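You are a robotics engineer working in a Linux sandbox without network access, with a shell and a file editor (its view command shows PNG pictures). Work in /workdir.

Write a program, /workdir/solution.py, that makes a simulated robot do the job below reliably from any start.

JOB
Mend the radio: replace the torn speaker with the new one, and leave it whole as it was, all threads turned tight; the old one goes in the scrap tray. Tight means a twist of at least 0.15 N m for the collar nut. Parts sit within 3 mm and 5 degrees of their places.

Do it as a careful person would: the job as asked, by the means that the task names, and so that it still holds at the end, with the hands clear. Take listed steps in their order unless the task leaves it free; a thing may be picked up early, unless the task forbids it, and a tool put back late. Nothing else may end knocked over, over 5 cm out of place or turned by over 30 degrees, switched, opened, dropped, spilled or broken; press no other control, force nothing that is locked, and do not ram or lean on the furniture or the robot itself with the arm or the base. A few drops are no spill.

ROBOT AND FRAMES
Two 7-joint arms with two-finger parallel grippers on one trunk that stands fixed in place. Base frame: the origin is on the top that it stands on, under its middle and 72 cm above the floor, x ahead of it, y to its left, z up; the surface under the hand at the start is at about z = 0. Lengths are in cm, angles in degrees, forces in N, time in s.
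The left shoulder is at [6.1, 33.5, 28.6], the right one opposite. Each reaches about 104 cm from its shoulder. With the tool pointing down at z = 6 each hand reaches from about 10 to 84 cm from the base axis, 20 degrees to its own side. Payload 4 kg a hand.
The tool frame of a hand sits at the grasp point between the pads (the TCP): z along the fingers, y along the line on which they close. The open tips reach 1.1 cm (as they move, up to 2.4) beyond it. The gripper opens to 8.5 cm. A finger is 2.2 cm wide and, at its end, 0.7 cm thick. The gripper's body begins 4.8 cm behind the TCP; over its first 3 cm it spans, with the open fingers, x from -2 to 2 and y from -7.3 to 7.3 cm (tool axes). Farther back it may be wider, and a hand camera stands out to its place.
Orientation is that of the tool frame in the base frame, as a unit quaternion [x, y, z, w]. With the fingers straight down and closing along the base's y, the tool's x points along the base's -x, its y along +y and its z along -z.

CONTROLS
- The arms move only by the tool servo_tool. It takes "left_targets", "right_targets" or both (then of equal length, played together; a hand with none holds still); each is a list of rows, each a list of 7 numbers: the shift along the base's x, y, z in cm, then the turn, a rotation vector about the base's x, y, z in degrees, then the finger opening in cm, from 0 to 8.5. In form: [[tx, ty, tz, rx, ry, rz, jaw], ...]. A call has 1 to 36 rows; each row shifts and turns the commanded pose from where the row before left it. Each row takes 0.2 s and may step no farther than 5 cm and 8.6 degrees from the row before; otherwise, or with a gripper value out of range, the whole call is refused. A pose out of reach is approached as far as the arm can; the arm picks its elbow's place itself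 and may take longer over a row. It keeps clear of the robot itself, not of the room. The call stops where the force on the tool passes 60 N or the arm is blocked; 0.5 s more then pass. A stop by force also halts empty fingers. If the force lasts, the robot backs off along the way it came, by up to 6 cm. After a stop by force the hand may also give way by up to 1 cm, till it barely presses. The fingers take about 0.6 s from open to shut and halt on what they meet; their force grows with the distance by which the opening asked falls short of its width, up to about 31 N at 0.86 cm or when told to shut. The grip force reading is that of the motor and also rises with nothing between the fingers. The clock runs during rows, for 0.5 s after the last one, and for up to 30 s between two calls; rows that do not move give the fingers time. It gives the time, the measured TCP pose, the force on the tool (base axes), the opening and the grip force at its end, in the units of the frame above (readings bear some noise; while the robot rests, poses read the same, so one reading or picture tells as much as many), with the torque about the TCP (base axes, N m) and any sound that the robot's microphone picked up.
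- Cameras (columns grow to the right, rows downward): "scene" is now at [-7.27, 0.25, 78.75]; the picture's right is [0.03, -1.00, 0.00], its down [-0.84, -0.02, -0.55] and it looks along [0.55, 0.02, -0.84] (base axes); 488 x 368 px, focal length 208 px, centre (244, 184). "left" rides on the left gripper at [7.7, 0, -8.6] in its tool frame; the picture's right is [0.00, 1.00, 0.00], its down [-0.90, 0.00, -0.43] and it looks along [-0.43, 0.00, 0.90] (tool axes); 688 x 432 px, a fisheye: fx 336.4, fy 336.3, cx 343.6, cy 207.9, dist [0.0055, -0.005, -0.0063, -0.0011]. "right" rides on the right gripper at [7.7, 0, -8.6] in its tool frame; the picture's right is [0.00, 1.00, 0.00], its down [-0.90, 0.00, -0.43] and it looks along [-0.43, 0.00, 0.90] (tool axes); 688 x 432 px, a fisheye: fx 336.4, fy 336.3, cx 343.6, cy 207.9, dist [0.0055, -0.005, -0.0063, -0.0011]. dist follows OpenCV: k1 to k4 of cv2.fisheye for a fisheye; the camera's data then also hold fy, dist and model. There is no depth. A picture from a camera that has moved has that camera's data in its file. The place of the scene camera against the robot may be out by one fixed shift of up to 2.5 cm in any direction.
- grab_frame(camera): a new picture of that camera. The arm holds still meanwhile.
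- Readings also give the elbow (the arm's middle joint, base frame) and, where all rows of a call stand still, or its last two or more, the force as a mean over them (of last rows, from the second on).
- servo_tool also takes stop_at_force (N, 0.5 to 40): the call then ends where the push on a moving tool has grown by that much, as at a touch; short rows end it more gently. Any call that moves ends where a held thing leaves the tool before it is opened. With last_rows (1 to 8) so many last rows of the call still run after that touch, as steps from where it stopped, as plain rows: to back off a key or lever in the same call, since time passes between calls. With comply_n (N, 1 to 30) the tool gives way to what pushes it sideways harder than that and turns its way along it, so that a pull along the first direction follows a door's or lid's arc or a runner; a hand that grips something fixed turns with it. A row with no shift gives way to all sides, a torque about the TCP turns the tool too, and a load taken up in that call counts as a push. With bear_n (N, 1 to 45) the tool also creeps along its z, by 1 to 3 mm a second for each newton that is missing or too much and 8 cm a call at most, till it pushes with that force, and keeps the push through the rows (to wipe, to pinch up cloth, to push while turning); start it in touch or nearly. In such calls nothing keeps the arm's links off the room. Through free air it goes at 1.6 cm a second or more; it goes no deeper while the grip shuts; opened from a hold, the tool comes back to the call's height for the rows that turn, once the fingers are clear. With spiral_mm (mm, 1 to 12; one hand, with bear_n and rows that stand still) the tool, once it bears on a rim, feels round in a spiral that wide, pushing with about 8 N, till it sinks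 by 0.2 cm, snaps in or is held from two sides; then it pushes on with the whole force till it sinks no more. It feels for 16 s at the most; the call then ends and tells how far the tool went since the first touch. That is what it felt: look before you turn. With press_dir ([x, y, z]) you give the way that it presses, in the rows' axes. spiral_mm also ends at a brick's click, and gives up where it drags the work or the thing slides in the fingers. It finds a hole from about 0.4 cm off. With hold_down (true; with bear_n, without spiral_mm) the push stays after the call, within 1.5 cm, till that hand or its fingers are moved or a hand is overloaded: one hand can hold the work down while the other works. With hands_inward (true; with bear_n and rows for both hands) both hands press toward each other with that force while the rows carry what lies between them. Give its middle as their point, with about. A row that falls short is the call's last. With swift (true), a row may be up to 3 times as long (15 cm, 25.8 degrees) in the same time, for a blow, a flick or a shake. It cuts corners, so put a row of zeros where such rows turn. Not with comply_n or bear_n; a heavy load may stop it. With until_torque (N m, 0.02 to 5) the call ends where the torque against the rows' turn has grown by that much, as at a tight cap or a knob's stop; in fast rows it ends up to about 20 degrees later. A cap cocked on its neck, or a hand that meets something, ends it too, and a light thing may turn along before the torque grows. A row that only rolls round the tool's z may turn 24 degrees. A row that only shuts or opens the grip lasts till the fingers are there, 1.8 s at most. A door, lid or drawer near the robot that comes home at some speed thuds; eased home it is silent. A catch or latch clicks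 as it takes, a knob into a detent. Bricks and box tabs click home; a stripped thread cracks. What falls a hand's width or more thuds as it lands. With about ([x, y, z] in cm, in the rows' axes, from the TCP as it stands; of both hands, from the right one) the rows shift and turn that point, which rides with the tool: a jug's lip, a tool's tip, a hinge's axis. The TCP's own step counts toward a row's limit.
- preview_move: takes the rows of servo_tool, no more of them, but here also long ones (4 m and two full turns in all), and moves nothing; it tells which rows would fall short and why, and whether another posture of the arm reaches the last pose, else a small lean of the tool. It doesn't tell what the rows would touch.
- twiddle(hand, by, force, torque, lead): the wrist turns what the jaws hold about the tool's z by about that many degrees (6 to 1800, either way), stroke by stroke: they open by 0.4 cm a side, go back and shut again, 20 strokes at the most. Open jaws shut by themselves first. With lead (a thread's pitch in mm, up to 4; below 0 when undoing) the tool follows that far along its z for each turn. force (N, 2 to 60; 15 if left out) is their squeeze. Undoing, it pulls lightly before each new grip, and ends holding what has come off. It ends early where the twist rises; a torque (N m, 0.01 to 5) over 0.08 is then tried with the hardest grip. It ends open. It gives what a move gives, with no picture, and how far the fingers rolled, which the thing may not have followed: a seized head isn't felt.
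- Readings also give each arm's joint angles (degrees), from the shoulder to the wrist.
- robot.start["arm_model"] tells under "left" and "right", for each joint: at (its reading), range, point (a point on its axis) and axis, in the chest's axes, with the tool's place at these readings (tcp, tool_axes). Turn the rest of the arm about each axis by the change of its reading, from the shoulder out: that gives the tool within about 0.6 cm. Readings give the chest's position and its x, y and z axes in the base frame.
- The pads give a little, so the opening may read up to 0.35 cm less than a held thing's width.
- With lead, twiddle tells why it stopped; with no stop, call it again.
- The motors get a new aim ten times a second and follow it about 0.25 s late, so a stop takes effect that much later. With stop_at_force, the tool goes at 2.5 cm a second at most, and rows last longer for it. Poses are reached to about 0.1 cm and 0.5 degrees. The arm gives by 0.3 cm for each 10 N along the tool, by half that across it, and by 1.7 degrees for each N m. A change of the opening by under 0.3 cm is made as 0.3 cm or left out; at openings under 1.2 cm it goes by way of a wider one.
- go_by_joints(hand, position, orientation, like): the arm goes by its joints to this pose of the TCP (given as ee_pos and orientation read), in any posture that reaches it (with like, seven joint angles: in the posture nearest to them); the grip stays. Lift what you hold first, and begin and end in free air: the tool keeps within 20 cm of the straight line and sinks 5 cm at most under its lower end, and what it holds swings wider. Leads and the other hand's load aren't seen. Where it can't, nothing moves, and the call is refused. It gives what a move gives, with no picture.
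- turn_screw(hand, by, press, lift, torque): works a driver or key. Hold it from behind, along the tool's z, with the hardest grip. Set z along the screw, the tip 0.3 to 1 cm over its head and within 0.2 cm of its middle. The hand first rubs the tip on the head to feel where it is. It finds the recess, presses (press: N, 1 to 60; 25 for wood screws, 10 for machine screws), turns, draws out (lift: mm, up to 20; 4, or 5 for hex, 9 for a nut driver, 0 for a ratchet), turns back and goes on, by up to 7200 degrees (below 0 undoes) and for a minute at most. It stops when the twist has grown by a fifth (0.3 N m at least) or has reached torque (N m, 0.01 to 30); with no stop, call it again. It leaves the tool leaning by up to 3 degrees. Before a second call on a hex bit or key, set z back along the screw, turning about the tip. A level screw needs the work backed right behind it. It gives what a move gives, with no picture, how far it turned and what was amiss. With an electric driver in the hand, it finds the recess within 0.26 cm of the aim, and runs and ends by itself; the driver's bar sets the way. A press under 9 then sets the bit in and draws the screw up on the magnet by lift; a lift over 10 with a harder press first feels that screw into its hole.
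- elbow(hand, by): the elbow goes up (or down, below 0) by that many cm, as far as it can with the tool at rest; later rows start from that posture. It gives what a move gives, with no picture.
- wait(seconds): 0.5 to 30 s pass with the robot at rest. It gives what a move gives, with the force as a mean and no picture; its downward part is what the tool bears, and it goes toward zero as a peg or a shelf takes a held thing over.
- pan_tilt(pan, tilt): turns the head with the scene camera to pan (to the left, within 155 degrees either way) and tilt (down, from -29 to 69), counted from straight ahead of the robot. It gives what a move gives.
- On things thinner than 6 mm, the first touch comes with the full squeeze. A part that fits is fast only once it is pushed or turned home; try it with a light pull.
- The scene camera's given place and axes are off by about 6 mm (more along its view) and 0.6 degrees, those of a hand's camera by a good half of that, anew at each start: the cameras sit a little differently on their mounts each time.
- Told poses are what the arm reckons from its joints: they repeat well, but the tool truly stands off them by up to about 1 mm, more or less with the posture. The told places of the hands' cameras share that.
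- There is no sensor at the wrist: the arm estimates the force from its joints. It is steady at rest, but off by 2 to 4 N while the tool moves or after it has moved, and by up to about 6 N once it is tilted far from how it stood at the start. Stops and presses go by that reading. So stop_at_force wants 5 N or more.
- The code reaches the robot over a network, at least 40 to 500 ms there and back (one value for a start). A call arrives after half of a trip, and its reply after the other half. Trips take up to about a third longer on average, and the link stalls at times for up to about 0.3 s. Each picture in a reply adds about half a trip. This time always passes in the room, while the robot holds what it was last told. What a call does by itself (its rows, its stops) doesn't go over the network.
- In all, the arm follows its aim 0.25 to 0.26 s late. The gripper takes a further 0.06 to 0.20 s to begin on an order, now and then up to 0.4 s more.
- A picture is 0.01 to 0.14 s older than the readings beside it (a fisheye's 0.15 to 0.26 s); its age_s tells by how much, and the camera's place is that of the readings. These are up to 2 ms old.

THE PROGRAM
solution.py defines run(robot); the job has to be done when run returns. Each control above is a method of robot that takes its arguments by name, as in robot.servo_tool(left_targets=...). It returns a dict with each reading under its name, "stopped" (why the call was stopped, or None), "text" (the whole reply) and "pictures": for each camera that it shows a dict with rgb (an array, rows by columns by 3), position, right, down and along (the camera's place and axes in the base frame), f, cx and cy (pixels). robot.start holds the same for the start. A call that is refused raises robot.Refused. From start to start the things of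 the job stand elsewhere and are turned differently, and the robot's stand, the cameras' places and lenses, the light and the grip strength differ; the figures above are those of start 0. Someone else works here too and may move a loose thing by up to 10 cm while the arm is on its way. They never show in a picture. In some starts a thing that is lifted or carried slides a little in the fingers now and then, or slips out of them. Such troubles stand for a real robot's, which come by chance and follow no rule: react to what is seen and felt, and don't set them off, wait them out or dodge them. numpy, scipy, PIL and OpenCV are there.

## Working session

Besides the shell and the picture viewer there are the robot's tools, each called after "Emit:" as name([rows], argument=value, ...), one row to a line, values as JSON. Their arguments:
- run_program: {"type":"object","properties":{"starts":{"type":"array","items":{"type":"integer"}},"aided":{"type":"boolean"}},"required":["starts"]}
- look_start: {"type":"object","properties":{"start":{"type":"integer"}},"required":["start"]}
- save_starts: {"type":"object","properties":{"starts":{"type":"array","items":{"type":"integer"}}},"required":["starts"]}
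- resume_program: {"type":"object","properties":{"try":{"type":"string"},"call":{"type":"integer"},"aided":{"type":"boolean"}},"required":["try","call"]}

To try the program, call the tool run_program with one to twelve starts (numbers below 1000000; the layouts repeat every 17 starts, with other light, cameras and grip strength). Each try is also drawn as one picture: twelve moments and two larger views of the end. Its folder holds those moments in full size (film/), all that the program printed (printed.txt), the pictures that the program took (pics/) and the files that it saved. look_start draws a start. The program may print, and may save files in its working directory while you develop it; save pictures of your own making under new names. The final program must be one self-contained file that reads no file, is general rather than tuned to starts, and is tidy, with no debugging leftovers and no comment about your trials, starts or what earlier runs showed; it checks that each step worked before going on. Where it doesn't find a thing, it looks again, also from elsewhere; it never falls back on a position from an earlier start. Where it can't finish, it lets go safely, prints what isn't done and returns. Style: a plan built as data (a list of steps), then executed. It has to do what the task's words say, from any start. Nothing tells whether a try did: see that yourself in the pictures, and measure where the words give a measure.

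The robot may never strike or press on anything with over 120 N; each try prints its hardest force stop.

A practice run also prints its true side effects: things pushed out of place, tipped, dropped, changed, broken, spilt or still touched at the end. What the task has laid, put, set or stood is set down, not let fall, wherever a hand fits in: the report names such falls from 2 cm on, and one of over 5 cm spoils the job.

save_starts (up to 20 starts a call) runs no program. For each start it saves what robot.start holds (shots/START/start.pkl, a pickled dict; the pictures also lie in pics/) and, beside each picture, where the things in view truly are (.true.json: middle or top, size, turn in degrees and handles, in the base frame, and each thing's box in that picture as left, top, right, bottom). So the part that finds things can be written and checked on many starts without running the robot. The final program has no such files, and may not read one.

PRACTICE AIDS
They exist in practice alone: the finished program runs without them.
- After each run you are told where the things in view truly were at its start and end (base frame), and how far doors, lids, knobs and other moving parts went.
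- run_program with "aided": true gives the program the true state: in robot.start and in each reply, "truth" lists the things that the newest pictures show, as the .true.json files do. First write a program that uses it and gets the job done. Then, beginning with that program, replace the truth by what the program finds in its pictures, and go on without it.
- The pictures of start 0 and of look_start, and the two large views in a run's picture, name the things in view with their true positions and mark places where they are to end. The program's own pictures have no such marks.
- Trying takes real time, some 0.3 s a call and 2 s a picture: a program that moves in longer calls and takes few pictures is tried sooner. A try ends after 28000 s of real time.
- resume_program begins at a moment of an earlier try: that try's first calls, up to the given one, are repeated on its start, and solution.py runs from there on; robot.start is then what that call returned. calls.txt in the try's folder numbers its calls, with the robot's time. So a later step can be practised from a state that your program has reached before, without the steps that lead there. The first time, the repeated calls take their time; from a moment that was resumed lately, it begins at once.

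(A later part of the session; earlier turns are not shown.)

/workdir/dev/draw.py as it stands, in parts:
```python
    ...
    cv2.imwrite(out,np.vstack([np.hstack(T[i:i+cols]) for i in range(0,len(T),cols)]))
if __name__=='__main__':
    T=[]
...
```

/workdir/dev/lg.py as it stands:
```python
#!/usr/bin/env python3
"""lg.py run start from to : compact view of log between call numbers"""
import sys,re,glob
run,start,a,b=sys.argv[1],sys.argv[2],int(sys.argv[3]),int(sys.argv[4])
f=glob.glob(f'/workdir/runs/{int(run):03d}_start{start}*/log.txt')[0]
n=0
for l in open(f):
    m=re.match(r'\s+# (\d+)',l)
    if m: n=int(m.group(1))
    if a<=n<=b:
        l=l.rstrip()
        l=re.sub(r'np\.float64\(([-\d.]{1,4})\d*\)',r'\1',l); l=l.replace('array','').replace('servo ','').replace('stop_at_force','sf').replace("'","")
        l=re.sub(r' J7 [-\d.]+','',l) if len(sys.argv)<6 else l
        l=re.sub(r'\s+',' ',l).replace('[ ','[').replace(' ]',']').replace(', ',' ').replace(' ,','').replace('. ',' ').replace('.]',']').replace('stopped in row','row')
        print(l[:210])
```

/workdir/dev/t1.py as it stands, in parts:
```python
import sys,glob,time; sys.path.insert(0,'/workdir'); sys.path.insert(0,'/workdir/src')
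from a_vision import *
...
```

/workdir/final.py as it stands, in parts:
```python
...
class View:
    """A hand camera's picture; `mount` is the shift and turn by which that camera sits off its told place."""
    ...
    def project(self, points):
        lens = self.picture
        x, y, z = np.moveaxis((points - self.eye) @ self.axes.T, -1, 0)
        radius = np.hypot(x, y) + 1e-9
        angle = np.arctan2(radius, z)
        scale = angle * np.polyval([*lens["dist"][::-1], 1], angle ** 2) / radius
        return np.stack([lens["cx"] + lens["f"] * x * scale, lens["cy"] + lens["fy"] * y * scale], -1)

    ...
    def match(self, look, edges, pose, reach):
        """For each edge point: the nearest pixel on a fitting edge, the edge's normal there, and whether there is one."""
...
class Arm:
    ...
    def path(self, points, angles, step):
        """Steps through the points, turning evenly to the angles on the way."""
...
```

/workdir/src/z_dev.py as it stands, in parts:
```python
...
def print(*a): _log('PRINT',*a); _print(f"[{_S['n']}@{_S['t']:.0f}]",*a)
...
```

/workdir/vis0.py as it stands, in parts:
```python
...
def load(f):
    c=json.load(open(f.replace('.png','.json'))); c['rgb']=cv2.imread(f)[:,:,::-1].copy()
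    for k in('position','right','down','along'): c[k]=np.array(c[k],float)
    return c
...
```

Emit:
run_program(starts=[1,2,6,8,10,11,13,14], aided=true)

```text
start 1: the program ran to its end; ended at 838 s after 495 calls; force stops 0; side effects: none; picture: runs/020_start1/film.png
truly, at the start (base frame, cm): new speaker middle [53.4, 32.6, 2.7], turned -7.0 degrees; radio front middle [42.0, 17.0, 6.5], turned -90.0 degrees; collar nut middle [39.4, 11.4, 6.8], turned -90.0 degrees; radio knob middle [39.4, 11.4, 8.6], turned -90.0 degrees; collar nut middle [44.6, 11.4, 6.8], turned -90.0 degrees; radio knob middle [44.6, 11.4, 8.6], turned -90.0 degrees; scrap tray top [46.5, -13.0, 1.6], turned -90.0 degrees; glue tube middle [63.0, 45.0, 4.2], turned -90.0 degrees; scrap tray middle [46.5, -13.0, 2.6], turned -90.0 degrees; radio case middle [42.4, 17.0, 5.1], turned -90.0 degrees; paste jar middle [63.0, 54.0, 3.6], turned -90.0 degrees; teal work mat middle [38.0, 17.0, 0.6], turned -90.0 degrees; supplies mat middle [68.0, 49.5, 0.6], turned -90.0 degrees; solder tube middle [73.5, 49.5, 4.7], turned -90.0 degrees; flux bottle middle [73.5, 42.7, 4.7], turned -90.0 degrees; contact spray can middle [73.5, 56.3, 6.2], turned -90.0 degrees
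truly, at the end (base frame, cm): new speaker middle [43.1, 37.0, 3.1], turned -29.0 degrees; speaker ring middle [48.2, 1.2, 1.7], turned -164.0 degrees; radio front middle [28.6, 23.4, 2.3], turned -90.0 degrees; collar nut middle [29.6, 1.1, 1.8], turned -62.0 degrees; radio knob middle [40.3, 13.3, 4.2], turned 176.0 degrees; collar nut middle [43.3, 18.1, 2.2], turned -100.0 degrees; radio knob middle [33.4, 1.7, 2.4], turned -151.0 degrees; torn speaker middle [44.6, 22.8, 3.9], turned -145.0 degrees; scrap tray top [46.5, -13.0, 1.6], turned -90.0 degrees; scrap tray middle [46.5, -13.0, 2.6], turned -90.0 degrees; glue tube middle [63.0, 45.0, 4.2], turned -90.0 degrees; paste jar middle [63.0, 54.0, 3.6], turned -90.0 degrees; radio case middle [42.2, 16.9, 5.1], turned -90.0 degrees; blue cloth middle [27.3, 66.9, 2.1], its own corners [[34.6, 75.7, 0.1], [23.8, 73.7, 0.1], [21.6, 57.8, 0.1], [39.1, 67.4, 1.5]], 22% lying open; teal work mat middle [38.0, 17.0, 0.6], turned -90.0 degrees; supplies mat middle [68.0, 49.5, 0.6], turned -90.0 degrees
[132@228] [([(73.0, 3, True)], [-94.0], [-90.0]), ([(31.0, 2, True)], [-97.0], [-90.0]), ([(32.0, 2, True), (2.0, 2, True)], [-97.0], [-90.0]), ([(49.0, 2, True), (2.0, 2, True)], [-97.0], [-90.0])]
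[302@562] torn speaker the right arm didn't get there (out of reach)
[371@657] the front doesn't go in
[388@680] the front has slid in the fingers
[410@727] the front doesn't go in
[467@802] near nut the right arm didn't get there (out of reach)

start 2: the program ran to its end; ended at 861 s after 467 calls; force stops 0; side effects: rd torn was dropped, not set down; picture: runs/020_start2/film.png
truly, at the start (base frame, cm): new speaker middle [49.0, 34.2, 2.7], turned -61.0 degrees; radio front middle [42.0, 17.0, 6.5], turned -90.0 degrees; collar nut middle [39.4, 11.4, 6.8], turned -90.0 degrees; radio knob middle [39.4, 11.4, 8.6], turned -90.0 degrees; collar nut middle [44.6, 11.4, 6.8], turned -90.0 degrees; radio knob middle [44.6, 11.4, 8.6], turned -90.0 degrees; scrap tray top [46.5, -13.0, 1.6], turned -90.0 degrees; radio case middle [42.4, 17.0, 5.1], turned -90.0 degrees; scrap tray middle [46.5, -13.0, 2.6], turned -90.0 degrees; glue tube middle [63.0, 45.0, 4.2], turned -90.0 degrees; teal work mat middle [38.0, 17.0, 0.6], turned -90.0 degrees; paste jar middle [63.0, 54.0, 3.6], turned -90.0 degrees; flux bottle middle [73.5, 42.7, 4.7], turned -90.0 degrees; radio leaflet middle [66.4, 16.6, 13.3], turned -89.0 degrees; supplies mat middle [68.0, 49.5, 0.6], turned -90.0 degrees; solder tube middle [73.5, 49.5, 4.7], turned -90.0 degrees
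truly, at the end (base frame, cm): new speaker middle [42.2, 35.4, 3.1], turned -133.0 degrees; speaker ring middle [41.9, 21.6, 2.9], turned 160.0 degrees; radio front middle [42.3, 16.8, 7.5], turned -91.0 degrees; collar nut middle [29.1, 6.4, 1.8], turned 57.0 degrees; radio knob middle [31.0, 14.6, 2.2], turned 127.0 degrees; collar nut middle [44.5, 11.5, 8.7], turned 88.0 degrees; radio knob middle [36.1, -4.5, 2.2], turned -97.0 degrees; torn speaker middle [34.3, -11.3, 2.7], turned 175.0 degrees; scrap tray top [46.5, -13.0, 1.6], turned -90.0 degrees; scrap tray middle [46.5, -13.0, 2.6], turned -90.0 degrees; glue tube middle [63.0, 45.0, 4.2], turned -90.0 degrees; paste jar middle [63.0, 54.0, 3.6], turned -90.0 degrees; radio case middle [42.4, 17.0, 5.1], turned -90.0 degrees; blue cloth middle [27.3, 66.9, 2.1], its own corners [[34.6, 75.7, 0.1], [23.8, 73.7, 0.1], [21.6, 57.8, 0.1], [39.1, 67.4, 1.5]], 22% lying open; teal work mat middle [38.0, 17.0, 0.6], turned -90.0 degrees; supplies mat middle [68.0, 49.5, 0.6], turned -90.0 degrees
[130@280] [([(99.0, 3, True)], [-94.0], [-90.0]), ([(126.0, 3, True)], [-96.0], [-90.0]), ([(21.0, 2, True), (129.0, 5, True)], [-98.0], [-90.0]), ([(73.0, 3, True), (1.0, 2, True)], [-96.0], [-90.0])]
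[238@535] the far nut slipped out
[348@699] ring the right arm didn't get there (out of reach)

start 6: the program ran to its end; ended at 847 s after 478 calls; force stops 0; side effects: rd torn was dropped, not set down; picture: runs/020_start6/film.png
truly, at the start (base frame, cm): new speaker middle [38.0, 34.1, 2.7], turned -23.0 degrees; radio front middle [42.0, 17.0, 6.5], turned -90.0 degrees; collar nut middle [39.4, 11.4, 6.8], turned -90.0 degrees; radio knob middle [39.4, 11.4, 8.6], turned -90.0 degrees; collar nut middle [44.6, 11.4, 6.8], turned -90.0 degrees; radio knob middle [44.6, 11.4, 8.6], turned -90.0 degrees; scrap tray top [46.5, -13.0, 1.6], turned -90.0 degrees; glue tube middle [63.0, 45.0, 4.2], turned -90.0 degrees; scrap tray middle [46.5, -13.0, 2.6], turned -90.0 degrees; radio case middle [42.4, 17.0, 5.1], turned -90.0 degrees; paste jar middle [63.0, 54.0, 3.6], turned -90.0 degrees; teal work mat middle [38.0, 17.0, 0.6], turned -90.0 degrees; flux bottle middle [73.5, 42.7, 4.7], turned -90.0 degrees; solder tube middle [73.5, 49.5, 4.7], turned -90.0 degrees; supplies mat middle [68.0, 49.5, 0.6], turned -90.0 degrees; contact spray can middle [73.5, 56.3, 6.2], turned -90.0 degrees
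truly, at the end (base frame, cm): new speaker middle [42.3, 36.3, 3.1], turned -118.0 degrees; speaker ring middle [51.3, -0.1, 1.7], turned -106.0 degrees; radio front middle [41.8, 17.5, 8.5], turned -90.0 degrees; collar nut middle [28.8, 3.9, 1.8], turned 71.0 degrees; radio knob middle [30.4, 23.0, 2.4], turned -45.0 degrees; collar nut middle [45.0, 11.6, 10.0], turned 58.0 degrees; radio knob middle [38.7, 2.7, 2.4], turned -64.0 degrees; torn speaker middle [44.2, 22.7, 4.4], turned 114.0 degrees; scrap tray top [46.5, -13.0, 1.6], turned -90.0 degrees; scrap tray middle [46.5, -13.0, 2.6], turned -90.0 degrees; glue tube middle [63.0, 45.0, 4.2], turned -90.0 degrees; paste jar middle [63.0, 54.0, 3.6], turned -90.0 degrees; radio case middle [42.4, 16.8, 5.1], turned -90.0 degrees; blue cloth middle [27.3, 66.9, 2.1], its own corners [[34.6, 75.7, 0.1], [23.8, 73.7, 0.1], [21.6, 57.8, 0.1], [39.1, 67.4, 1.5]], 22% lying open; teal work mat middle [38.0, 17.0, 0.6], turned -90.0 degrees; supplies mat middle [68.0, 49.5, 0.6], turned -90.0 degrees
[58@92] the far knob slipped out
[72@112] the right arm didn't get there (out of reach)
[85@132] the right arm didn't get there (out of reach)
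[151@283] [([(73.0, 3, True)], [-94.0], [-90.0]), ([(61.0, 3, True)], [-95.0], [-90.0]), ([(99.0, 3, True), (2.0, 2, True)], [-97.0], [-90.0]), ([(18.0, 2, True), (0.0, 2, True)], [-97.0], [-90.0])]
[322@633] torn speaker the right arm didn't get there (out of reach)
[475@841] far knob the right arm didn't get there (out of reach)

start 8: the program ran to its end; ended at 772 s after 454 calls; force stops 0; side effects: none; picture: runs/020_start8/film.png
truly, at the start (base frame, cm): new speaker middle [41.8, 31.0, 2.7], turned -151.0 degrees; radio front middle [42.0, 17.0, 6.5], turned -90.0 degrees; collar nut middle [39.4, 11.4, 6.8], turned -90.0 degrees; radio knob middle [39.4, 11.4, 8.6], turned -90.0 degrees; collar nut middle [44.6, 11.4, 6.8], turned -90.0 degrees; radio knob middle [44.6, 11.4, 8.6], turned -90.0 degrees; scrap tray top [46.5, -13.0, 1.6], turned -90.0 degrees; scrap tray middle [46.5, -13.0, 2.6], turned -90.0 degrees; radio case middle [42.4, 17.0, 5.1], turned -90.0 degrees; teal work mat middle [38.0, 17.0, 0.6], turned -90.0 degrees; glue tube middle [63.0, 45.0, 4.2], turned -90.0 degrees; radio leaflet middle [66.9, 15.4, 13.3], turned -91.0 degrees; paste jar middle [63.0, 54.0, 3.6], turned -90.0 degrees; flux bottle middle [73.5, 42.7, 4.7], turned -90.0 degrees; supplies mat middle [68.0, 49.5, 0.6], turned -90.0 degrees
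truly, at the end (base frame, cm): new speaker middle [40.4, 37.1, 3.1], turned 175.0 degrees; speaker ring middle [48.0, 3.1, 1.7], turned -150.0 degrees; radio front middle [42.2, 16.9, 6.5], turned -89.0 degrees; collar nut middle [32.0, 4.4, 1.8], turned -14.0 degrees; radio knob middle [40.7, 12.7, 7.4], turned 175.0 degrees; collar nut middle [38.3, 13.4, 6.8], turned 165.0 degrees; radio knob middle [36.2, -1.4, 2.2], turned 157.0 degrees; torn speaker middle [42.1, 20.8, 3.7], turned -141.0 degrees; scrap tray top [46.5, -13.0, 1.6], turned -90.0 degrees; scrap tray middle [46.5, -13.0, 2.6], turned -90.0 degrees; glue tube middle [63.0, 45.0, 4.2], turned -90.0 degrees; paste jar middle [63.0, 54.0, 3.6], turned -90.0 degrees; radio case middle [42.5, 16.9, 5.1], turned -89.0 degrees; blue cloth middle [27.3, 66.9, 2.1], its own corners [[34.6, 75.7, 0.1], [23.8, 73.7, 0.1], [21.6, 57.8, 0.1], [39.1, 67.4, 1.5]], 22% lying open; teal work mat middle [38.0, 17.0, 0.6], turned -90.0 degrees; supplies mat middle [68.0, 49.5, 0.6], turned -90.0 degrees
[59@97] the far knob slipped out
[61@99] the right arm didn't get there (stopped in row 2 (right hand): the held thing left the tool; the commanded pose is now the measured one)
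[127@239] [([(73.0, 3, True)], [-92.0], [-90.0]), ([(73.0, 3, True)], [-101.0], [-90.0]), ([(11.0, 2, True), (1.0, 2, True)], [-98.0], [-90.0]), ([(61.0, 3, True), (2.0, 2, True)], [-93.0], [-90.0])]
[294@567] torn speaker the right arm didn't get there (out of reach)

start 10: the program ran to its end; ended at 834 s after 448 calls; force stops 0; side effects: rd torn was dropped, not set down; picture: runs/020_start10/film.png
truly, at the start (base frame, cm): new speaker middle [51.0, 30.5, 2.7], turned -165.0 degrees; radio front middle [42.0, 17.0, 6.5], turned -90.0 degrees; collar nut middle [39.4, 11.4, 6.8], turned -90.0 degrees; radio knob middle [39.4, 11.4, 8.6], turned -90.0 degrees; collar nut middle [44.6, 11.4, 6.8], turned -90.0 degrees; radio knob middle [44.6, 11.4, 8.6], turned -90.0 degrees; scrap tray top [46.5, -13.0, 1.6], turned -90.0 degrees; scrap tray middle [46.5, -13.0, 2.6], turned -90.0 degrees; radio case middle [42.4, 17.0, 5.1], turned -90.0 degrees; teal work mat middle [38.0, 17.0, 0.6], turned -90.0 degrees; radio leaflet middle [67.5, 17.0, 13.3], turned -90.0 degrees; glue tube middle [63.0, 45.0, 4.2], turned -90.0 degrees; paste jar middle [63.0, 54.0, 3.6], turned -90.0 degrees; flux bottle middle [73.5, 42.7, 4.7], turned -90.0 degrees
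truly, at the end (base frame, cm): new speaker middle [42.7, 36.6, 3.1], turned 165.0 degrees; speaker ring middle [52.3, 4.3, 1.7], turned 171.0 degrees; radio front middle [42.1, 16.9, 6.5], turned -89.0 degrees; collar nut middle [29.3, -0.5, 1.8], turned 59.0 degrees; radio knob middle [27.3, 10.6, 2.4], turned -137.0 degrees; collar nut middle [44.4, 13.3, 6.8], turned -28.0 degrees; radio knob middle [33.3, -3.2, 2.4], turned -140.0 degrees; torn speaker middle [33.6, -12.1, 3.1], turned 168.0 degrees; scrap tray top [46.5, -13.0, 1.6], turned -90.0 degrees; scrap tray middle [46.5, -13.0, 2.6], turned -90.0 degrees; glue tube middle [63.0, 45.0, 4.2], turned -90.0 degrees; paste jar middle [63.0, 54.0, 3.6], turned -90.0 degrees; radio case middle [42.5, 16.9, 5.1], turned -89.0 degrees; blue cloth middle [27.3, 66.9, 2.1], its own corners [[34.6, 75.7, 0.1], [23.8, 73.7, 0.1], [21.6, 57.8, 0.1], [39.1, 67.4, 1.5]], 22% lying open; teal work mat middle [38.0, 17.0, 0.6], turned -90.0 degrees; supplies mat middle [68.0, 49.5, 0.6], turned -90.0 degrees
[129@258] [([(41.0, 2, True)], [-90.0], [-90.0]), ([(73.0, 3, True)], [-93.0], [-90.0]), ([(41.0, 2, True), (2.0, 2, True)], [-99.0], [-90.0]), ([(2.0, 2, True), (2.0, 2, True)], [-98.0], [-90.0])]
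[286@601] torn speaker the right arm didn't get there (out of reach)

start 11: the program ran to its end; ended at 767 s after 454 calls; force stops 0; side effects: none; picture: runs/020_start11/film.png
truly, at the start (base frame, cm): new speaker middle [48.9, 32.3, 2.7], turned -99.0 degrees; radio front middle [42.0, 17.0, 6.5], turned -90.0 degrees; collar nut middle [39.4, 11.4, 6.8], turned -90.0 degrees; radio knob middle [39.4, 11.4, 8.6], turned -90.0 degrees; collar nut middle [44.6, 11.4, 6.8], turned -90.0 degrees; radio knob middle [44.6, 11.4, 8.6], turned -90.0 degrees; scrap tray top [46.5, -13.0, 1.6], turned -90.0 degrees; scrap tray middle [46.5, -13.0, 2.6], turned -90.0 degrees; glue tube middle [63.0, 45.0, 4.2], turned -90.0 degrees; paste jar middle [63.0, 54.0, 3.6], turned -90.0 degrees; radio case middle [42.4, 17.0, 5.1], turned -90.0 degrees; flux bottle middle [73.5, 42.7, 4.7], turned -90.0 degrees; radio leaflet middle [66.9, 15.6, 13.3], turned -89.0 degrees; solder tube middle [73.5, 49.5, 4.7], turned -90.0 degrees; supplies mat middle [68.0, 49.5, 0.6], turned -90.0 degrees; teal work mat middle [38.0, 17.0, 0.6], turned -90.0 degrees
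truly, at the end (base frame, cm): new speaker middle [41.1, 37.3, 3.1], turned 166.0 degrees; speaker ring middle [43.1, 22.5, 3.0], turned 167.0 degrees; radio front middle [42.0, 16.9, 6.5], turned -90.0 degrees; collar nut middle [27.7, 6.2, 1.8], turned 24.0 degrees; radio knob middle [37.6, 12.1, 7.2], turned -153.0 degrees; collar nut middle [45.2, 12.9, 6.8], turned 16.0 degrees; radio knob middle [37.8, -1.6, 2.4], turned 164.0 degrees; torn speaker middle [33.4, -5.6, 2.7], turned 176.0 degrees; scrap tray top [46.5, -13.0, 1.6], turned -90.0 degrees; scrap tray middle [46.5, -13.0, 2.6], turned -90.0 degrees; glue tube middle [63.0, 45.0, 4.2], turned -90.0 degrees; paste jar middle [63.0, 54.0, 3.6], turned -90.0 degrees; radio case middle [42.4, 16.9, 5.1], turned -90.0 degrees; blue cloth middle [27.3, 66.9, 2.1], its own corners [[34.6, 75.7, 0.1], [23.8, 73.7, 0.1], [21.6, 57.8, 0.1], [39.1, 67.4, 1.5]], 22% lying open; teal work mat middle [38.0, 17.0, 0.6], turned -90.0 degrees; supplies mat middle [68.0, 49.5, 0.6], turned -90.0 degrees
[129@233] [([(99.0, 3, True)], [-92.0], [-90.0]), ([(73.0, 3, True)], [-91.0], [-90.0]), ([(52.0, 2, True), (2.0, 2, True)], [-100.0], [-90.0]), ([(21.0, 2, True), (1.0, 2, True)], [-97.0], [-90.0])]
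[341@618] ring the right arm didn't get there (out of reach)

start 13: the program ran to its end; ended at 751 s after 431 calls; force stops 0; side effects: none; picture: runs/020_start13/film.png
truly, at the start (base frame, cm): new speaker middle [49.3, 35.2, 2.7], turned -4.0 degrees; radio front middle [42.0, 17.0, 6.5], turned -90.0 degrees; collar nut middle [39.4, 11.4, 6.8], turned -90.0 degrees; radio knob middle [39.4, 11.4, 8.6], turned -90.0 degrees; collar nut middle [44.6, 11.4, 6.8], turned -90.0 degrees; radio knob middle [44.6, 11.4, 8.6], turned -90.0 degrees; scrap tray top [46.5, -13.0, 1.6], turned -90.0 degrees; scrap tray middle [46.5, -13.0, 2.6], turned -90.0 degrees; radio case middle [42.4, 17.0, 5.1], turned -90.0 degrees; glue tube middle [63.0, 45.0, 4.2], turned -90.0 degrees; paste jar middle [63.0, 54.0, 3.6], turned -90.0 degrees; teal work mat middle [38.0, 17.0, 0.6], turned -90.0 degrees; radio leaflet middle [66.5, 16.1, 13.3], turned -89.0 degrees; supplies mat middle [68.0, 49.5, 0.6], turned -90.0 degrees; solder tube middle [73.5, 49.5, 4.7], turned -90.0 degrees; blue cloth middle [27.3, 66.9, 2.1], its own corners [[34.6, 75.7, 0.1], [23.8, 73.7, 0.1], [21.6, 57.8, 0.1], [39.1, 67.4, 1.5]], 22% lying open
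truly, at the end (base frame, cm): new speaker middle [40.2, 38.4, 2.7], turned -10.0 degrees; speaker ring middle [44.2, 21.2, 4.4], turned -108.0 degrees; radio front middle [28.8, 21.9, 2.3], turned -92.0 degrees; collar nut middle [29.6, 6.3, 1.8], turned 41.0 degrees; radio knob middle [38.8, 18.9, 2.6], turned -85.0 degrees; collar nut middle [44.9, 13.5, 4.1], turned 98.0 degrees; radio knob middle [38.9, 2.3, 2.4], turned -105.0 degrees; torn speaker middle [44.7, 18.1, 3.1], turned -117.0 degrees; scrap tray top [46.5, -13.0, 1.6], turned -90.0 degrees; scrap tray middle [46.5, -13.0, 2.6], turned -90.0 degrees; glue tube middle [63.0, 45.0, 4.2], turned -90.0 degrees; paste jar middle [63.0, 54.0, 3.6], turned -90.0 degrees; radio case middle [42.5, 16.9, 5.1], turned -90.0 degrees; blue cloth middle [27.3, 66.9, 2.1], its own corners [[34.6, 75.7, 0.1], [23.8, 73.7, 0.1], [21.6, 57.8, 0.1], [39.1, 67.4, 1.5]], 22% lying open; teal work mat middle [38.0, 17.0, 0.6], turned -90.0 degrees; supplies mat middle [68.0, 49.5, 0.6], turned -90.0 degrees
[130@237] [([(98.0, 3, True)], [-96.0], [-90.0]), ([(22.0, 2, True)], [-94.0], [-90.0]), ([(73.0, 3, True), (2.0, 2, True)], [-97.0], [-90.0]), ([(43.0, 2, True), (2.0, 2, True)], [-96.0], [-90.0])]
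[298@568] torn speaker the right arm didn't get there (out of reach)
[344@628] ring the right arm didn't get there (out of reach)
[355@643] front the front slipped out
[414@724] near nut the right arm didn't get there (out of reach)
[427@746] far knob the far knob slipped out

start 14: the program ran to its end; ended at 772 s after 461 calls; force stops 0; side effects: none; picture: runs/020_start14/film.png
truly, at the start (base frame, cm): new speaker middle [39.5, 36.7, 2.7], turned -78.0 degrees; radio front middle [42.0, 17.0, 6.5], turned -90.0 degrees; collar nut middle [39.4, 11.4, 6.8], turned -90.0 degrees; radio knob middle [39.4, 11.4, 8.6], turned -90.0 degrees; collar nut middle [44.6, 11.4, 6.8], turned -90.0 degrees; radio knob middle [44.6, 11.4, 8.6], turned -90.0 degrees; scrap tray top [46.5, -13.0, 1.6], turned -90.0 degrees; scrap tray middle [46.5, -13.0, 2.6], turned -90.0 degrees; radio case middle [42.4, 17.0, 5.1], turned -90.0 degrees; teal work mat middle [38.0, 17.0, 0.6], turned -90.0 degrees; glue tube middle [63.0, 45.0, 4.2], turned -90.0 degrees; paste jar middle [63.0, 54.0, 3.6], turned -90.0 degrees; radio leaflet middle [67.5, 17.0, 13.3], turned -90.0 degrees; blue cloth middle [27.3, 66.9, 2.1], its own corners [[34.6, 75.7, 0.1], [23.8, 73.7, 0.1], [21.6, 57.8, 0.1], [39.1, 67.4, 1.5]], 22% lying open; supplies mat middle [68.0, 49.5, 0.6], turned -90.0 degrees; solder tube middle [73.5, 49.5, 4.7], turned -90.0 degrees
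truly, at the end (base frame, cm): new speaker middle [42.7, 36.6, 3.1], turned 163.0 degrees; speaker ring middle [53.4, 3.0, 1.7], turned 146.0 degrees; radio front middle [41.9, 16.7, 6.5], turned -90.0 degrees; collar nut middle [28.3, 7.7, 1.8], turned 55.0 degrees; radio knob middle [41.3, 13.4, 7.4], turned 14.0 degrees; collar nut middle [56.4, 11.8, 0.6], turned -26.0 degrees; radio knob middle [38.4, 0.8, 2.4], turned 158.0 degrees; torn speaker middle [33.6, -14.7, 2.7], turned -104.0 degrees; scrap tray top [46.5, -13.0, 1.6], turned -90.0 degrees; scrap tray middle [46.5, -13.0, 2.6], turned -90.0 degrees; glue tube middle [63.0, 45.0, 4.2], turned -90.0 degrees; paste jar middle [63.0, 54.0, 3.6], turned -90.0 degrees; radio case middle [42.3, 16.7, 5.1], turned -90.0 degrees; blue cloth middle [27.3, 66.9, 2.1], its own corners [[34.6, 75.7, 0.1], [23.8, 73.7, 0.1], [21.6, 57.8, 0.1], [39.1, 67.4, 1.5]], 22% lying open; teal work mat middle [38.0, 17.0, 0.6], turned -90.0 degrees; supplies mat middle [68.0, 49.5, 0.6], turned -90.0 degrees
[127@226] [([(53.0, 2, True)], [-92.0], [-90.0]), ([(240.0, 2, False)], [-98.0], [-90.0]), ([(31.0, 2, True), (2.0, 2, True)], [-96.0], [-90.0]), ([(60.0, 3, True), (2.0, 2, True)], [-96.0], [-90.0])]
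```

```bash
cd /workdir; dev/lg.py 20 2 234 246 | cut -c1-165; echo; dev/lg.py 20 6 55 66 | cut -c1-165; echo; dev/lg.py 20 8 56 66 | cut -c1-165; echo; dev/lg.py 20 13 352 358 | cut -c1-165;  dev/lg.py 20 13 425 428 | cut -c1-165
```

```text
 # 234 529 r 2 [0 0 0.4 0] -> [44.52 11.4 9.85] [75 -0.1 -0.1] F [-0.6 0.1 -0.2] Tz -0.1 gap 2.52 30.2
 # 235 530 r 1 [0 0 -0.4 0] -> [44.54 11.42 9.52] [75 -0.1 -0.2] F [-0.6 0.4 1.5] Tz -0.1 gap 2.52 30.2
 # 236 532 r 5 [0 0 1.2 0] -> [44.49 11.38 10.69] [75 -0.1 -0.2] F [-1.9 0.3 -0.9] Tz -0.16 gap 2.52 29.4
> set_down far nut
 # 237 533 r 2 [0 0 1.78 0] -> [44.5 11.38 12.48] [75 -0.1 -0.1] F [-1.6 -1.0 -4.1] Tz 0.05 gap 2.52 30.1
 # 238 535 r 12 [-8.6 -12.34 -7.51 -90.29] -> [35.87 -0.91 9.63] [3.6 -0.1 -0.3] F [-1.0 -0.8 0.3] Tz -0.15 gap 0.0 21.8 STOP row 10 (right hand): the held thing lef
PRINT the far nut slipped out
> take_off far nut
> find far nut
 # 239 536 r 2 [0 0 3.99 0] -> [35.87 -0.94 13.67] [3.7 -0.1 -0.1] F [-0.9 -0.8 -1.5] Tz -0.14 gap 0.0 21.8
 # 240 538 r 2 [3.5 0.03 -0.05 -3.67] -> [39.37 -0.93 13.6] [0 -0.1 0] F [-1.7 -0.3 2.4] Tz -0.22 gap 8.53 0.0
 # 241 PIC right
 TRUE collar nut (36.1 -0.6 1.8) 91.0 0
 = detect NUT_TOP [(([30.2  3.25 2.32 3.55 0  0]) 0.92) (([35.91 -0.45 2.32 3.55 0  0]) 0.9)]
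 = detect NUT_BODY [(([35.94 -0.42 2.32 3.55 0  0]) 0.75) (([37.86 9.33 2.32 3.55 0  0]) 0.25)]
 # 242 540 l 4 [0 0 7.32 0] -> [42.0 22.75 14.95] [-89.9 -39.7 0.1] F [-1.4 -0.8 -2.3] Tz -0.09 gap 0.0 21.4
 # 243 541 l 1 [0.12 -0.04 1.05 0] -> [42.15 22.68 16.04] [-89.9 -39.8 0.2] F [-1.2 -1.3 -1.8] Tz -0.05 gap 0.0 21.3
 # 244 543 l 9 [-2.15 21.32 8.96 59.8] -> [39.94 44.12 25.03] [-29.5 -0.4 -0.2] F [-0.3 0.3 -1.2] Tz -0.06 gap 8.47 0.0
> take_off front
> find_radio
 # 245 545 r 6 [6.12 17.92 2.53 -0.25] -> [45.41 16.99 16.08] [-0.5 0.2 -0.3] F [-0.1 -0.4 0.3] Tz -0.24 gap 8.53 0.1
 # 246 PIC right
 TRUE radio knob (30.5 10.1 2.2) -90.0 0
 TRUE radio knob (42.1 1.6 2.2) -90.0 0
 = fit FRONT (([41.94 17  6.12 -0.19 0  0]) 0.91)
> grasp front

 # 55 87 r 1 [0 0 0 0] -> [44.58 11.37 10.32] [-15.4 0 0.1] F [2.0 -1.0 0.3] Tz 0.2 gap 2.24 28.2
 # 56 89 r 5 [0 0 1.2 0] -> [44.58 11.44 11.57] [-15.4 0 0.1] F [1.5 0.3 0.7] Tz 0.16 gap 2.24 28.0 HEARD pop
> set_down far knob
 # 57 90 r 2 [0 0 1.56 0] -> [44.64 11.36 13.09] [-15.4 0 0.1] F [0.7 0.0 0.4] Tz 0.21 gap 2.24 27.7
 # 58 92 r 7 [-2.69 -9.92 -7.96 0.22] -> [41.93 1.45 9.11] [-15.4 0 0] F [1.7 1.4 1.6] Tz 0.23 gap 0.0 21.3 STOP row 6 (right hand): the held thing left the tool; th
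PRINT the far knob slipped out
> take_off far knob
> find far knob
 # 59 93 r 3 [0 0 4.57 0] -> [41.91 1.46 13.72] [-15.4 0 0.1] F [1.4 1.1 0.9] Tz 0.16 gap 0.0 20.4
 # 60 94 r 3 [3.52 -0.01 -0.04 15.4] -> [45.49 1.37 13.64] [0.3 0 0] F [0.6 1.3 0.1] Tz 0.08 gap 8.52 0.0
 # 61 PIC right
 TRUE radio knob (38.7 2.7 2.3) -64.0 90
 = detect KNOB [(([38.68 2.71 3.08 -15.4  0  0]) 0.25) (([48.37 9.93 3.08 -15.4  0  0]) 0.20)]
> search far knob
 # 62 97 r 6 [-2.49 12.63 12.36 -0.34] -> [42.87 14.14 25.99] [-0.2 -0.1 -0.3] F [1.3 -0.6 1.1] Tz 0.22 gap 8.52 0.0
 # 63 PIC right
 = detect KNOB [(([30.54 10.02 3.08 -15.4  0  0]) 0.67) (([38.56 2.78 3.08 -15.4  0  0]) 0.5)]
 # 64 100 r 7 [0.13 -20.14 0.01 0.23] -> [43.05 -6.1 25.97] [-0.2 0.3 0.3] F [0.5 1.1 0.2] Tz 0.21 gap 8.52 0.1
 # 65 PIC right
 = detect KNOB [(([30.53 9.88 3.08 -15.4  0  0]) 0.95) (([38.72 2.63 3.08 -15.4  0  0]) 0.32)]
 # 66 102 r 7 [-10.05 20.1 0.03 0.23] -> [33.01 14.04 26.02] [0.2 -0.2 -0] F [1.7 0.1 0.3] Tz 0.22 gap 8.52 0.0

 # 56 92 r 1 [0 0 0 0] -> [44.64 11.38 10.39] [-15.1 0.2 -0.3] F [-2.5 -3.3 1.2] Tz -0.09 gap 2.26 43.1
 # 57 93 r 5 [0 0 1.2 0] -> [44.67 11.43 11.62] [-15.1 0.2 -0] F [0.1 -0.7 0.2] Tz -0.07 gap 2.26 42.9 HEARD pop
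> set_down far knob
 # 58 94 r 2 [0 0 1.53 0] -> [44.69 11.46 13.16] [-15.1 0.2 -0.1] F [0.2 -1.0 -0.8] Tz 0.02 gap 2.26 43.1
 # 59 97 r 7 [-2.63 -9.94 -8.01 0.04] -> [42.03 1.53 5.49] [-15.1 0 0] F [-1.5 0.4 0.4] Tz 0.02 gap 0.0 32.9 STOP row 7 (right hand): the held thing left the tool; t
PRINT the far knob slipped out
> take_off far knob
> find far knob
 # 60 98 r 5 [0 0 8.21 0] -> [42.11 1.48 7.56] [-15.1 0 0] F [-0.4 0.1 -0.4] Tz -0.03 gap 0.0 32.1 STOP row 2 (right hand): the held thing left the tool; the command
 # 61 99 r 1 [0 0 0 0] -> [42.06 1.49 7.58] [-15.1 0 0] F [-0.2 -0.1 -0.3] Tz 0.03 gap 1.0 0.0
PRINT the right arm didnt get there (row 2 (right hand): the held thing left the tool; the commanded pose is now the measured one)
> take_off far knob
> find far knob
 # 62 100 r 4 [0 0 6.12 0] -> [42.07 1.49 13.72] [-15.1 0 0.1] F [-0.4 -0.9 -1.0] Tz -0.11 gap 1.0 0.1
 # 63 101 r 3 [3.46 0.04 -0.02 15.06] -> [45.56 1.52 13.6] [0.1 -0.1 -0.1] F [-1.1 0.1 -1.0] Tz -0.11 gap 8.51 0.0
 # 64 PIC right
 TRUE radio front (42.1 16.9 6.5) -90.0 0
 TRUE radio knob (42.1 1.4 2.1) -92.0 0
 = detect KNOB [(([42.07 1.42 3.1  -15.06 0  0]) 0.96) (([42.26 -8.5  3.1  -15.06 0  0]) 0.0)]
> find_radio
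 # 65 103 r 5 [-0 12.5 2.6 -0.13] -> [45.57 14.04 16.26] [0.1 -0.1 -0.1] F [-1.0 -0.3 0.1] Tz -0.19 gap 8.51 0.0
 # 66 PIC right
 TRUE collar nut (39.5 11.3 6.8) -90.0 0
 TRUE collar nut (44.7 11.3 6.8) -90.0 0
 = fit FRONT (([42.08 16.98 6.2  0.05 0  0]) 0.78)
> grasp near nut

 # 352 639 r 5 [0.04 0.01 -2.02 0] {sf: 9} -> [28.7 21.82 4.65] [-0.5 -0.5 0] F [-1.5 0.4 1.1] Tz 0.19 gap 3.05 0.0
 # 353 640 r 1 [-0.02 -0.03 -0.04 -0.01] -> [28.73 21.8 4.64] [-0.5 0.1 -0.1] F [-1.7 0.5 1.1] Tz 0.22 gap 3.05 0.2
 # 354 641 r 1 [0 0 0 0] -> [28.72 21.8 4.62] [-0.3 0.1 -0.1] F [-1.6 0.7 0.7] Tz 0.19 gap 1.81 33.2
 # 355 643 r 6 [0 0 8.69 0] -> [28.71 21.75 13.33] [-0.5 0.1 0.1] F [-0.9 0.0 -1.1] Tz -0.31 gap 0.0 23.8 STOP row 6 (right hand): the held thing left the tool; the 
PRINT front the front slipped out
 # 356 645 r 1 [0 0 0 0] -> [28.71 21.75 13.33] [-0.5 0.1 0.1] F [-1.0 0.0 -1.1] Tz -0.31 gap 8.53 0.1
 # 357 646 r 2 [0 0 3.67 0] -> [28.66 21.76 17.06] [-0.5 0.1 0.2] F [-0.2 0.2 -0.6] Tz -0.16 gap 8.53 0.0
> find near knob
 # 358 647 r 5 [5.35 -11.62 -3.35 0.46] -> [34.03 10.13 13.6] [0 -0.1 -0.2] F [-1.0 2.4 0.4] Tz -0.08 gap 8.53 0.1
 # 425 742 r 1 [-0.01 -0.01 0.04 0.06] -> [42.02 1.48 3.96] [-14.9 0.3 0.5] F [-1.0 0.4 0.4] Tz -0.03 gap 3.51 0.0
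 # 426 743 r 1 [0 0 0 0] -> [42.0 1.5 3.96] [-14.9 0.3 0.4] F [-1.0 0.3 0.5] Tz 0.01 gap 2.24 32.6
 # 427 746 r 7 [0 0 9.2 0] -> [42.02 1.49 13.15] [-14.9 0.3 0.4] F [-1.5 1.8 -1.7] Tz -0.23 gap 0.0 25.3 STOP row 7 (right hand): the held thing left the tool; the c
PRINT far knob the far knob slipped out
 # 428 747 r 1 [0 0 0 0] -> [42.01 1.49 13.12] [-14.9 0.3 0.4] F [-1.5 1.8 -1.7] Tz -0.23 gap 8.53 0.1
```

```bash
cd /workdir && cat > dev/ds.py <<'EOF'
import sys,glob,json,re; sys.path.insert(0,'/workdir'); sys.path.insert(0,'/workdir/src')
import numpy as np, cv2
from vis0 import load
def pics(run):
    calls=[int(m.group(1)) for l in open(run+'/log.txt') if (m:=re.match(r'\s+# (\d+) PIC',l))]
    files=sorted([f for f in glob.glob(run+'/pics/*.png') if not f.split('/')[-1].startswith('000')],key=lambda f:int(f.split('/')[-1].split('_')[0]))
    assert len(calls)==len(files),(run,len(calls),len(files))
    return dict(zip(calls,files))
NAME={'knob':'radio knob','nut':'collar nut','ring':'speaker ring','front':'radio front'}
def drops():
    out=[]
    for run in sorted(glob.glob('/workdir/runs/020_start*')):
        P=pics(run); prev=[]
        for l in open(run+'/drops.txt'):
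            d=json.loads(l); d['run']=run.split('start')[1]; d['files']=[P[c] for c in d['calls']]
            n=NAME.get(d['name'].split()[-1],d['name'])
            known=[np.array(p[:2]) for k,p in d['state']['parts'].items() if p is not None and k!=d['name'] and k.split()[-1]==d['name'].split()[-1]]
            known+=[np.array(e['true']['centre'][:2]) for e in prev if e['name'].split()[-1]==d['name'].split()[-1] and e['true']]
            C=[t for t in d['truth'] if t['name']==n and all(np.linalg.norm(t['centre'][:2]-k)>0.7 for k in known)]
            d['true']=C[0] if C else None; d['known']=known; out.append(d); prev.append(d)
    return out
if __name__=='__main__':
    from a_vision import *
    D=drops(); T=[]
    for i,d in enumerate(D):
        t=d['true']; print(i,d['run'],d['name'],d['tilt'],t and (t['centre'],t['tilt']),end=' | ')
        if not t: continue
        v=View(load(d['files'][1]),np.array(d['state']['mounts'][d['side']=='right'])); c=v.project(np.array(t['centre']))
        h=max(t['size'])*0.9*336/np.linalg.norm(v.eye-t['centre']); k=140/(2*h)
        im=cv2.warpAffine(np.ascontiguousarray(v.picture['rgb'][:,:,::-1]),np.array([[-k,0,70+k*c[0]],[0,-k,70+k*c[1]]]),(140,140),flags=cv2.INTER_CUBIC)
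        cv2.putText(im,f"{i} t{t['tilt']}",(2,12),0,0.45,(0,255,255),1); T.append(im)
    while len(T)%10: T.append(T[0]*0)
    cv2.imwrite('m1.png',np.vstack([np.hstack(T[i:i+10]) for i in range(0,len(T),10)]))
EOF
python3 dev/ds.py
```

```text
0 1 new speaker 55 ([43.1, 37.0, 3.1], 58) | 1 1 ring 25 ([48.2, 1.2, 1.7], 0) | 2 1 near knob 55 ([40.3, 13.3, 4.1], 90) | 3 1 far nut 25 ([43.3, 18.1, 2.2], 180) | 4 1 far knob 25 ([33.4, 1.7, 2.4], 90) | 5 10 new speaker 55 ([42.7, 36.6, 3.1], 58) | 6 10 ring 55 ([52.3, 4.3, 1.7], 0) | 7 10 near knob 45 ([27.3, 10.6, 2.4], 90) | 8 10 far nut 45 ([44.4, 13.3, 6.8], 0) | 9 10 near nut 0 ([29.3, -0.5, 1.8], 0) | 10 10 far knob 45 ([33.3, -3.2, 2.4], 90) | 11 11 torn speaker 25 ([33.4, -5.6, 2.7], 180) | 12 11 new speaker 55 ([41.1, 37.3, 3.1], 58) | 13 11 near knob 55 ([37.6, 12.1, 7.2], 0) | 14 11 far nut 45 ([45.2, 12.9, 6.8], 0) | 15 11 near nut 55 ([27.7, 6.2, 1.8], 180) | 16 11 far knob 45 ([37.8, -1.6, 2.4], 90) | 17 13 new speaker 0 ([40.2, 38.4, 2.7], 0) | 18 13 near knob 55 ([38.8, 18.9, 2.6], 180) | 19 13 far nut 55 ([44.9, 13.5, 4.1], 47) | 20 14 torn speaker 0 ([33.6, -14.7, 2.7], 0) | 21 14 new speaker 45 ([42.7, 36.6, 3.1], 58) | 22 14 ring 45 ([53.4, 3.0, 1.7], 0) | 23 14 near knob 55 ([41.3, 13.4, 7.3], 90) | 24 14 far nut 55 ([56.4, 11.8, 0.6], 0) | 25 14 near nut 55 ([28.3, 7.7, 1.8], 180) | 26 14 far knob 25 ([38.4, 0.8, 2.4], 90) | 27 2 torn speaker 55 ([34.3, -11.3, 2.7], 0) | 28 2 new speaker 45 ([42.2, 35.4, 3.1], 58) | 29 2 front 0 ([42.0, 16.9, 7.5], 24) | 30 2 near knob 25 ([31.0, 14.6, 2.2], 180) | 31 2 far nut 0 ([44.5, 11.5, 8.7], 9) | 32 2 near nut 55 ([29.1, 6.4, 1.8], 180) | 33 2 far knob 0 ([36.1, -4.5, 2.2], 0) | 34 6 new speaker 45 ([42.3, 36.3, 3.1], 58) | 35 6 ring 0 ([51.3, -0.1, 1.7], 0) |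 36 6 front 0 ([41.8, 17.5, 8.5], 11) | 37 6 near knob 45 ([30.4, 23.0, 2.4], 90) | 38 6 far nut 0 ([45.0, 11.6, 10.0], 11) | 39 6 near nut 25 ([28.8, 3.9, 1.8], 180) | 40 8 new speaker 55 ([40.4, 37.1, 3.1], 58) | 41 8 ring 45 ([48.0, 3.1, 1.7], 0) | 42 8 near knob 45 ([43.4, 12.4, 7.3], 90) | 43 8 far nut 25 ([38.3, 13.4, 6.8], 180) | 44 8 near nut 25 ([32.0, 4.4, 1.8], 180) | 45 8 far knob 25 ([40.7, 12.7, 7.4], 90) | 
```

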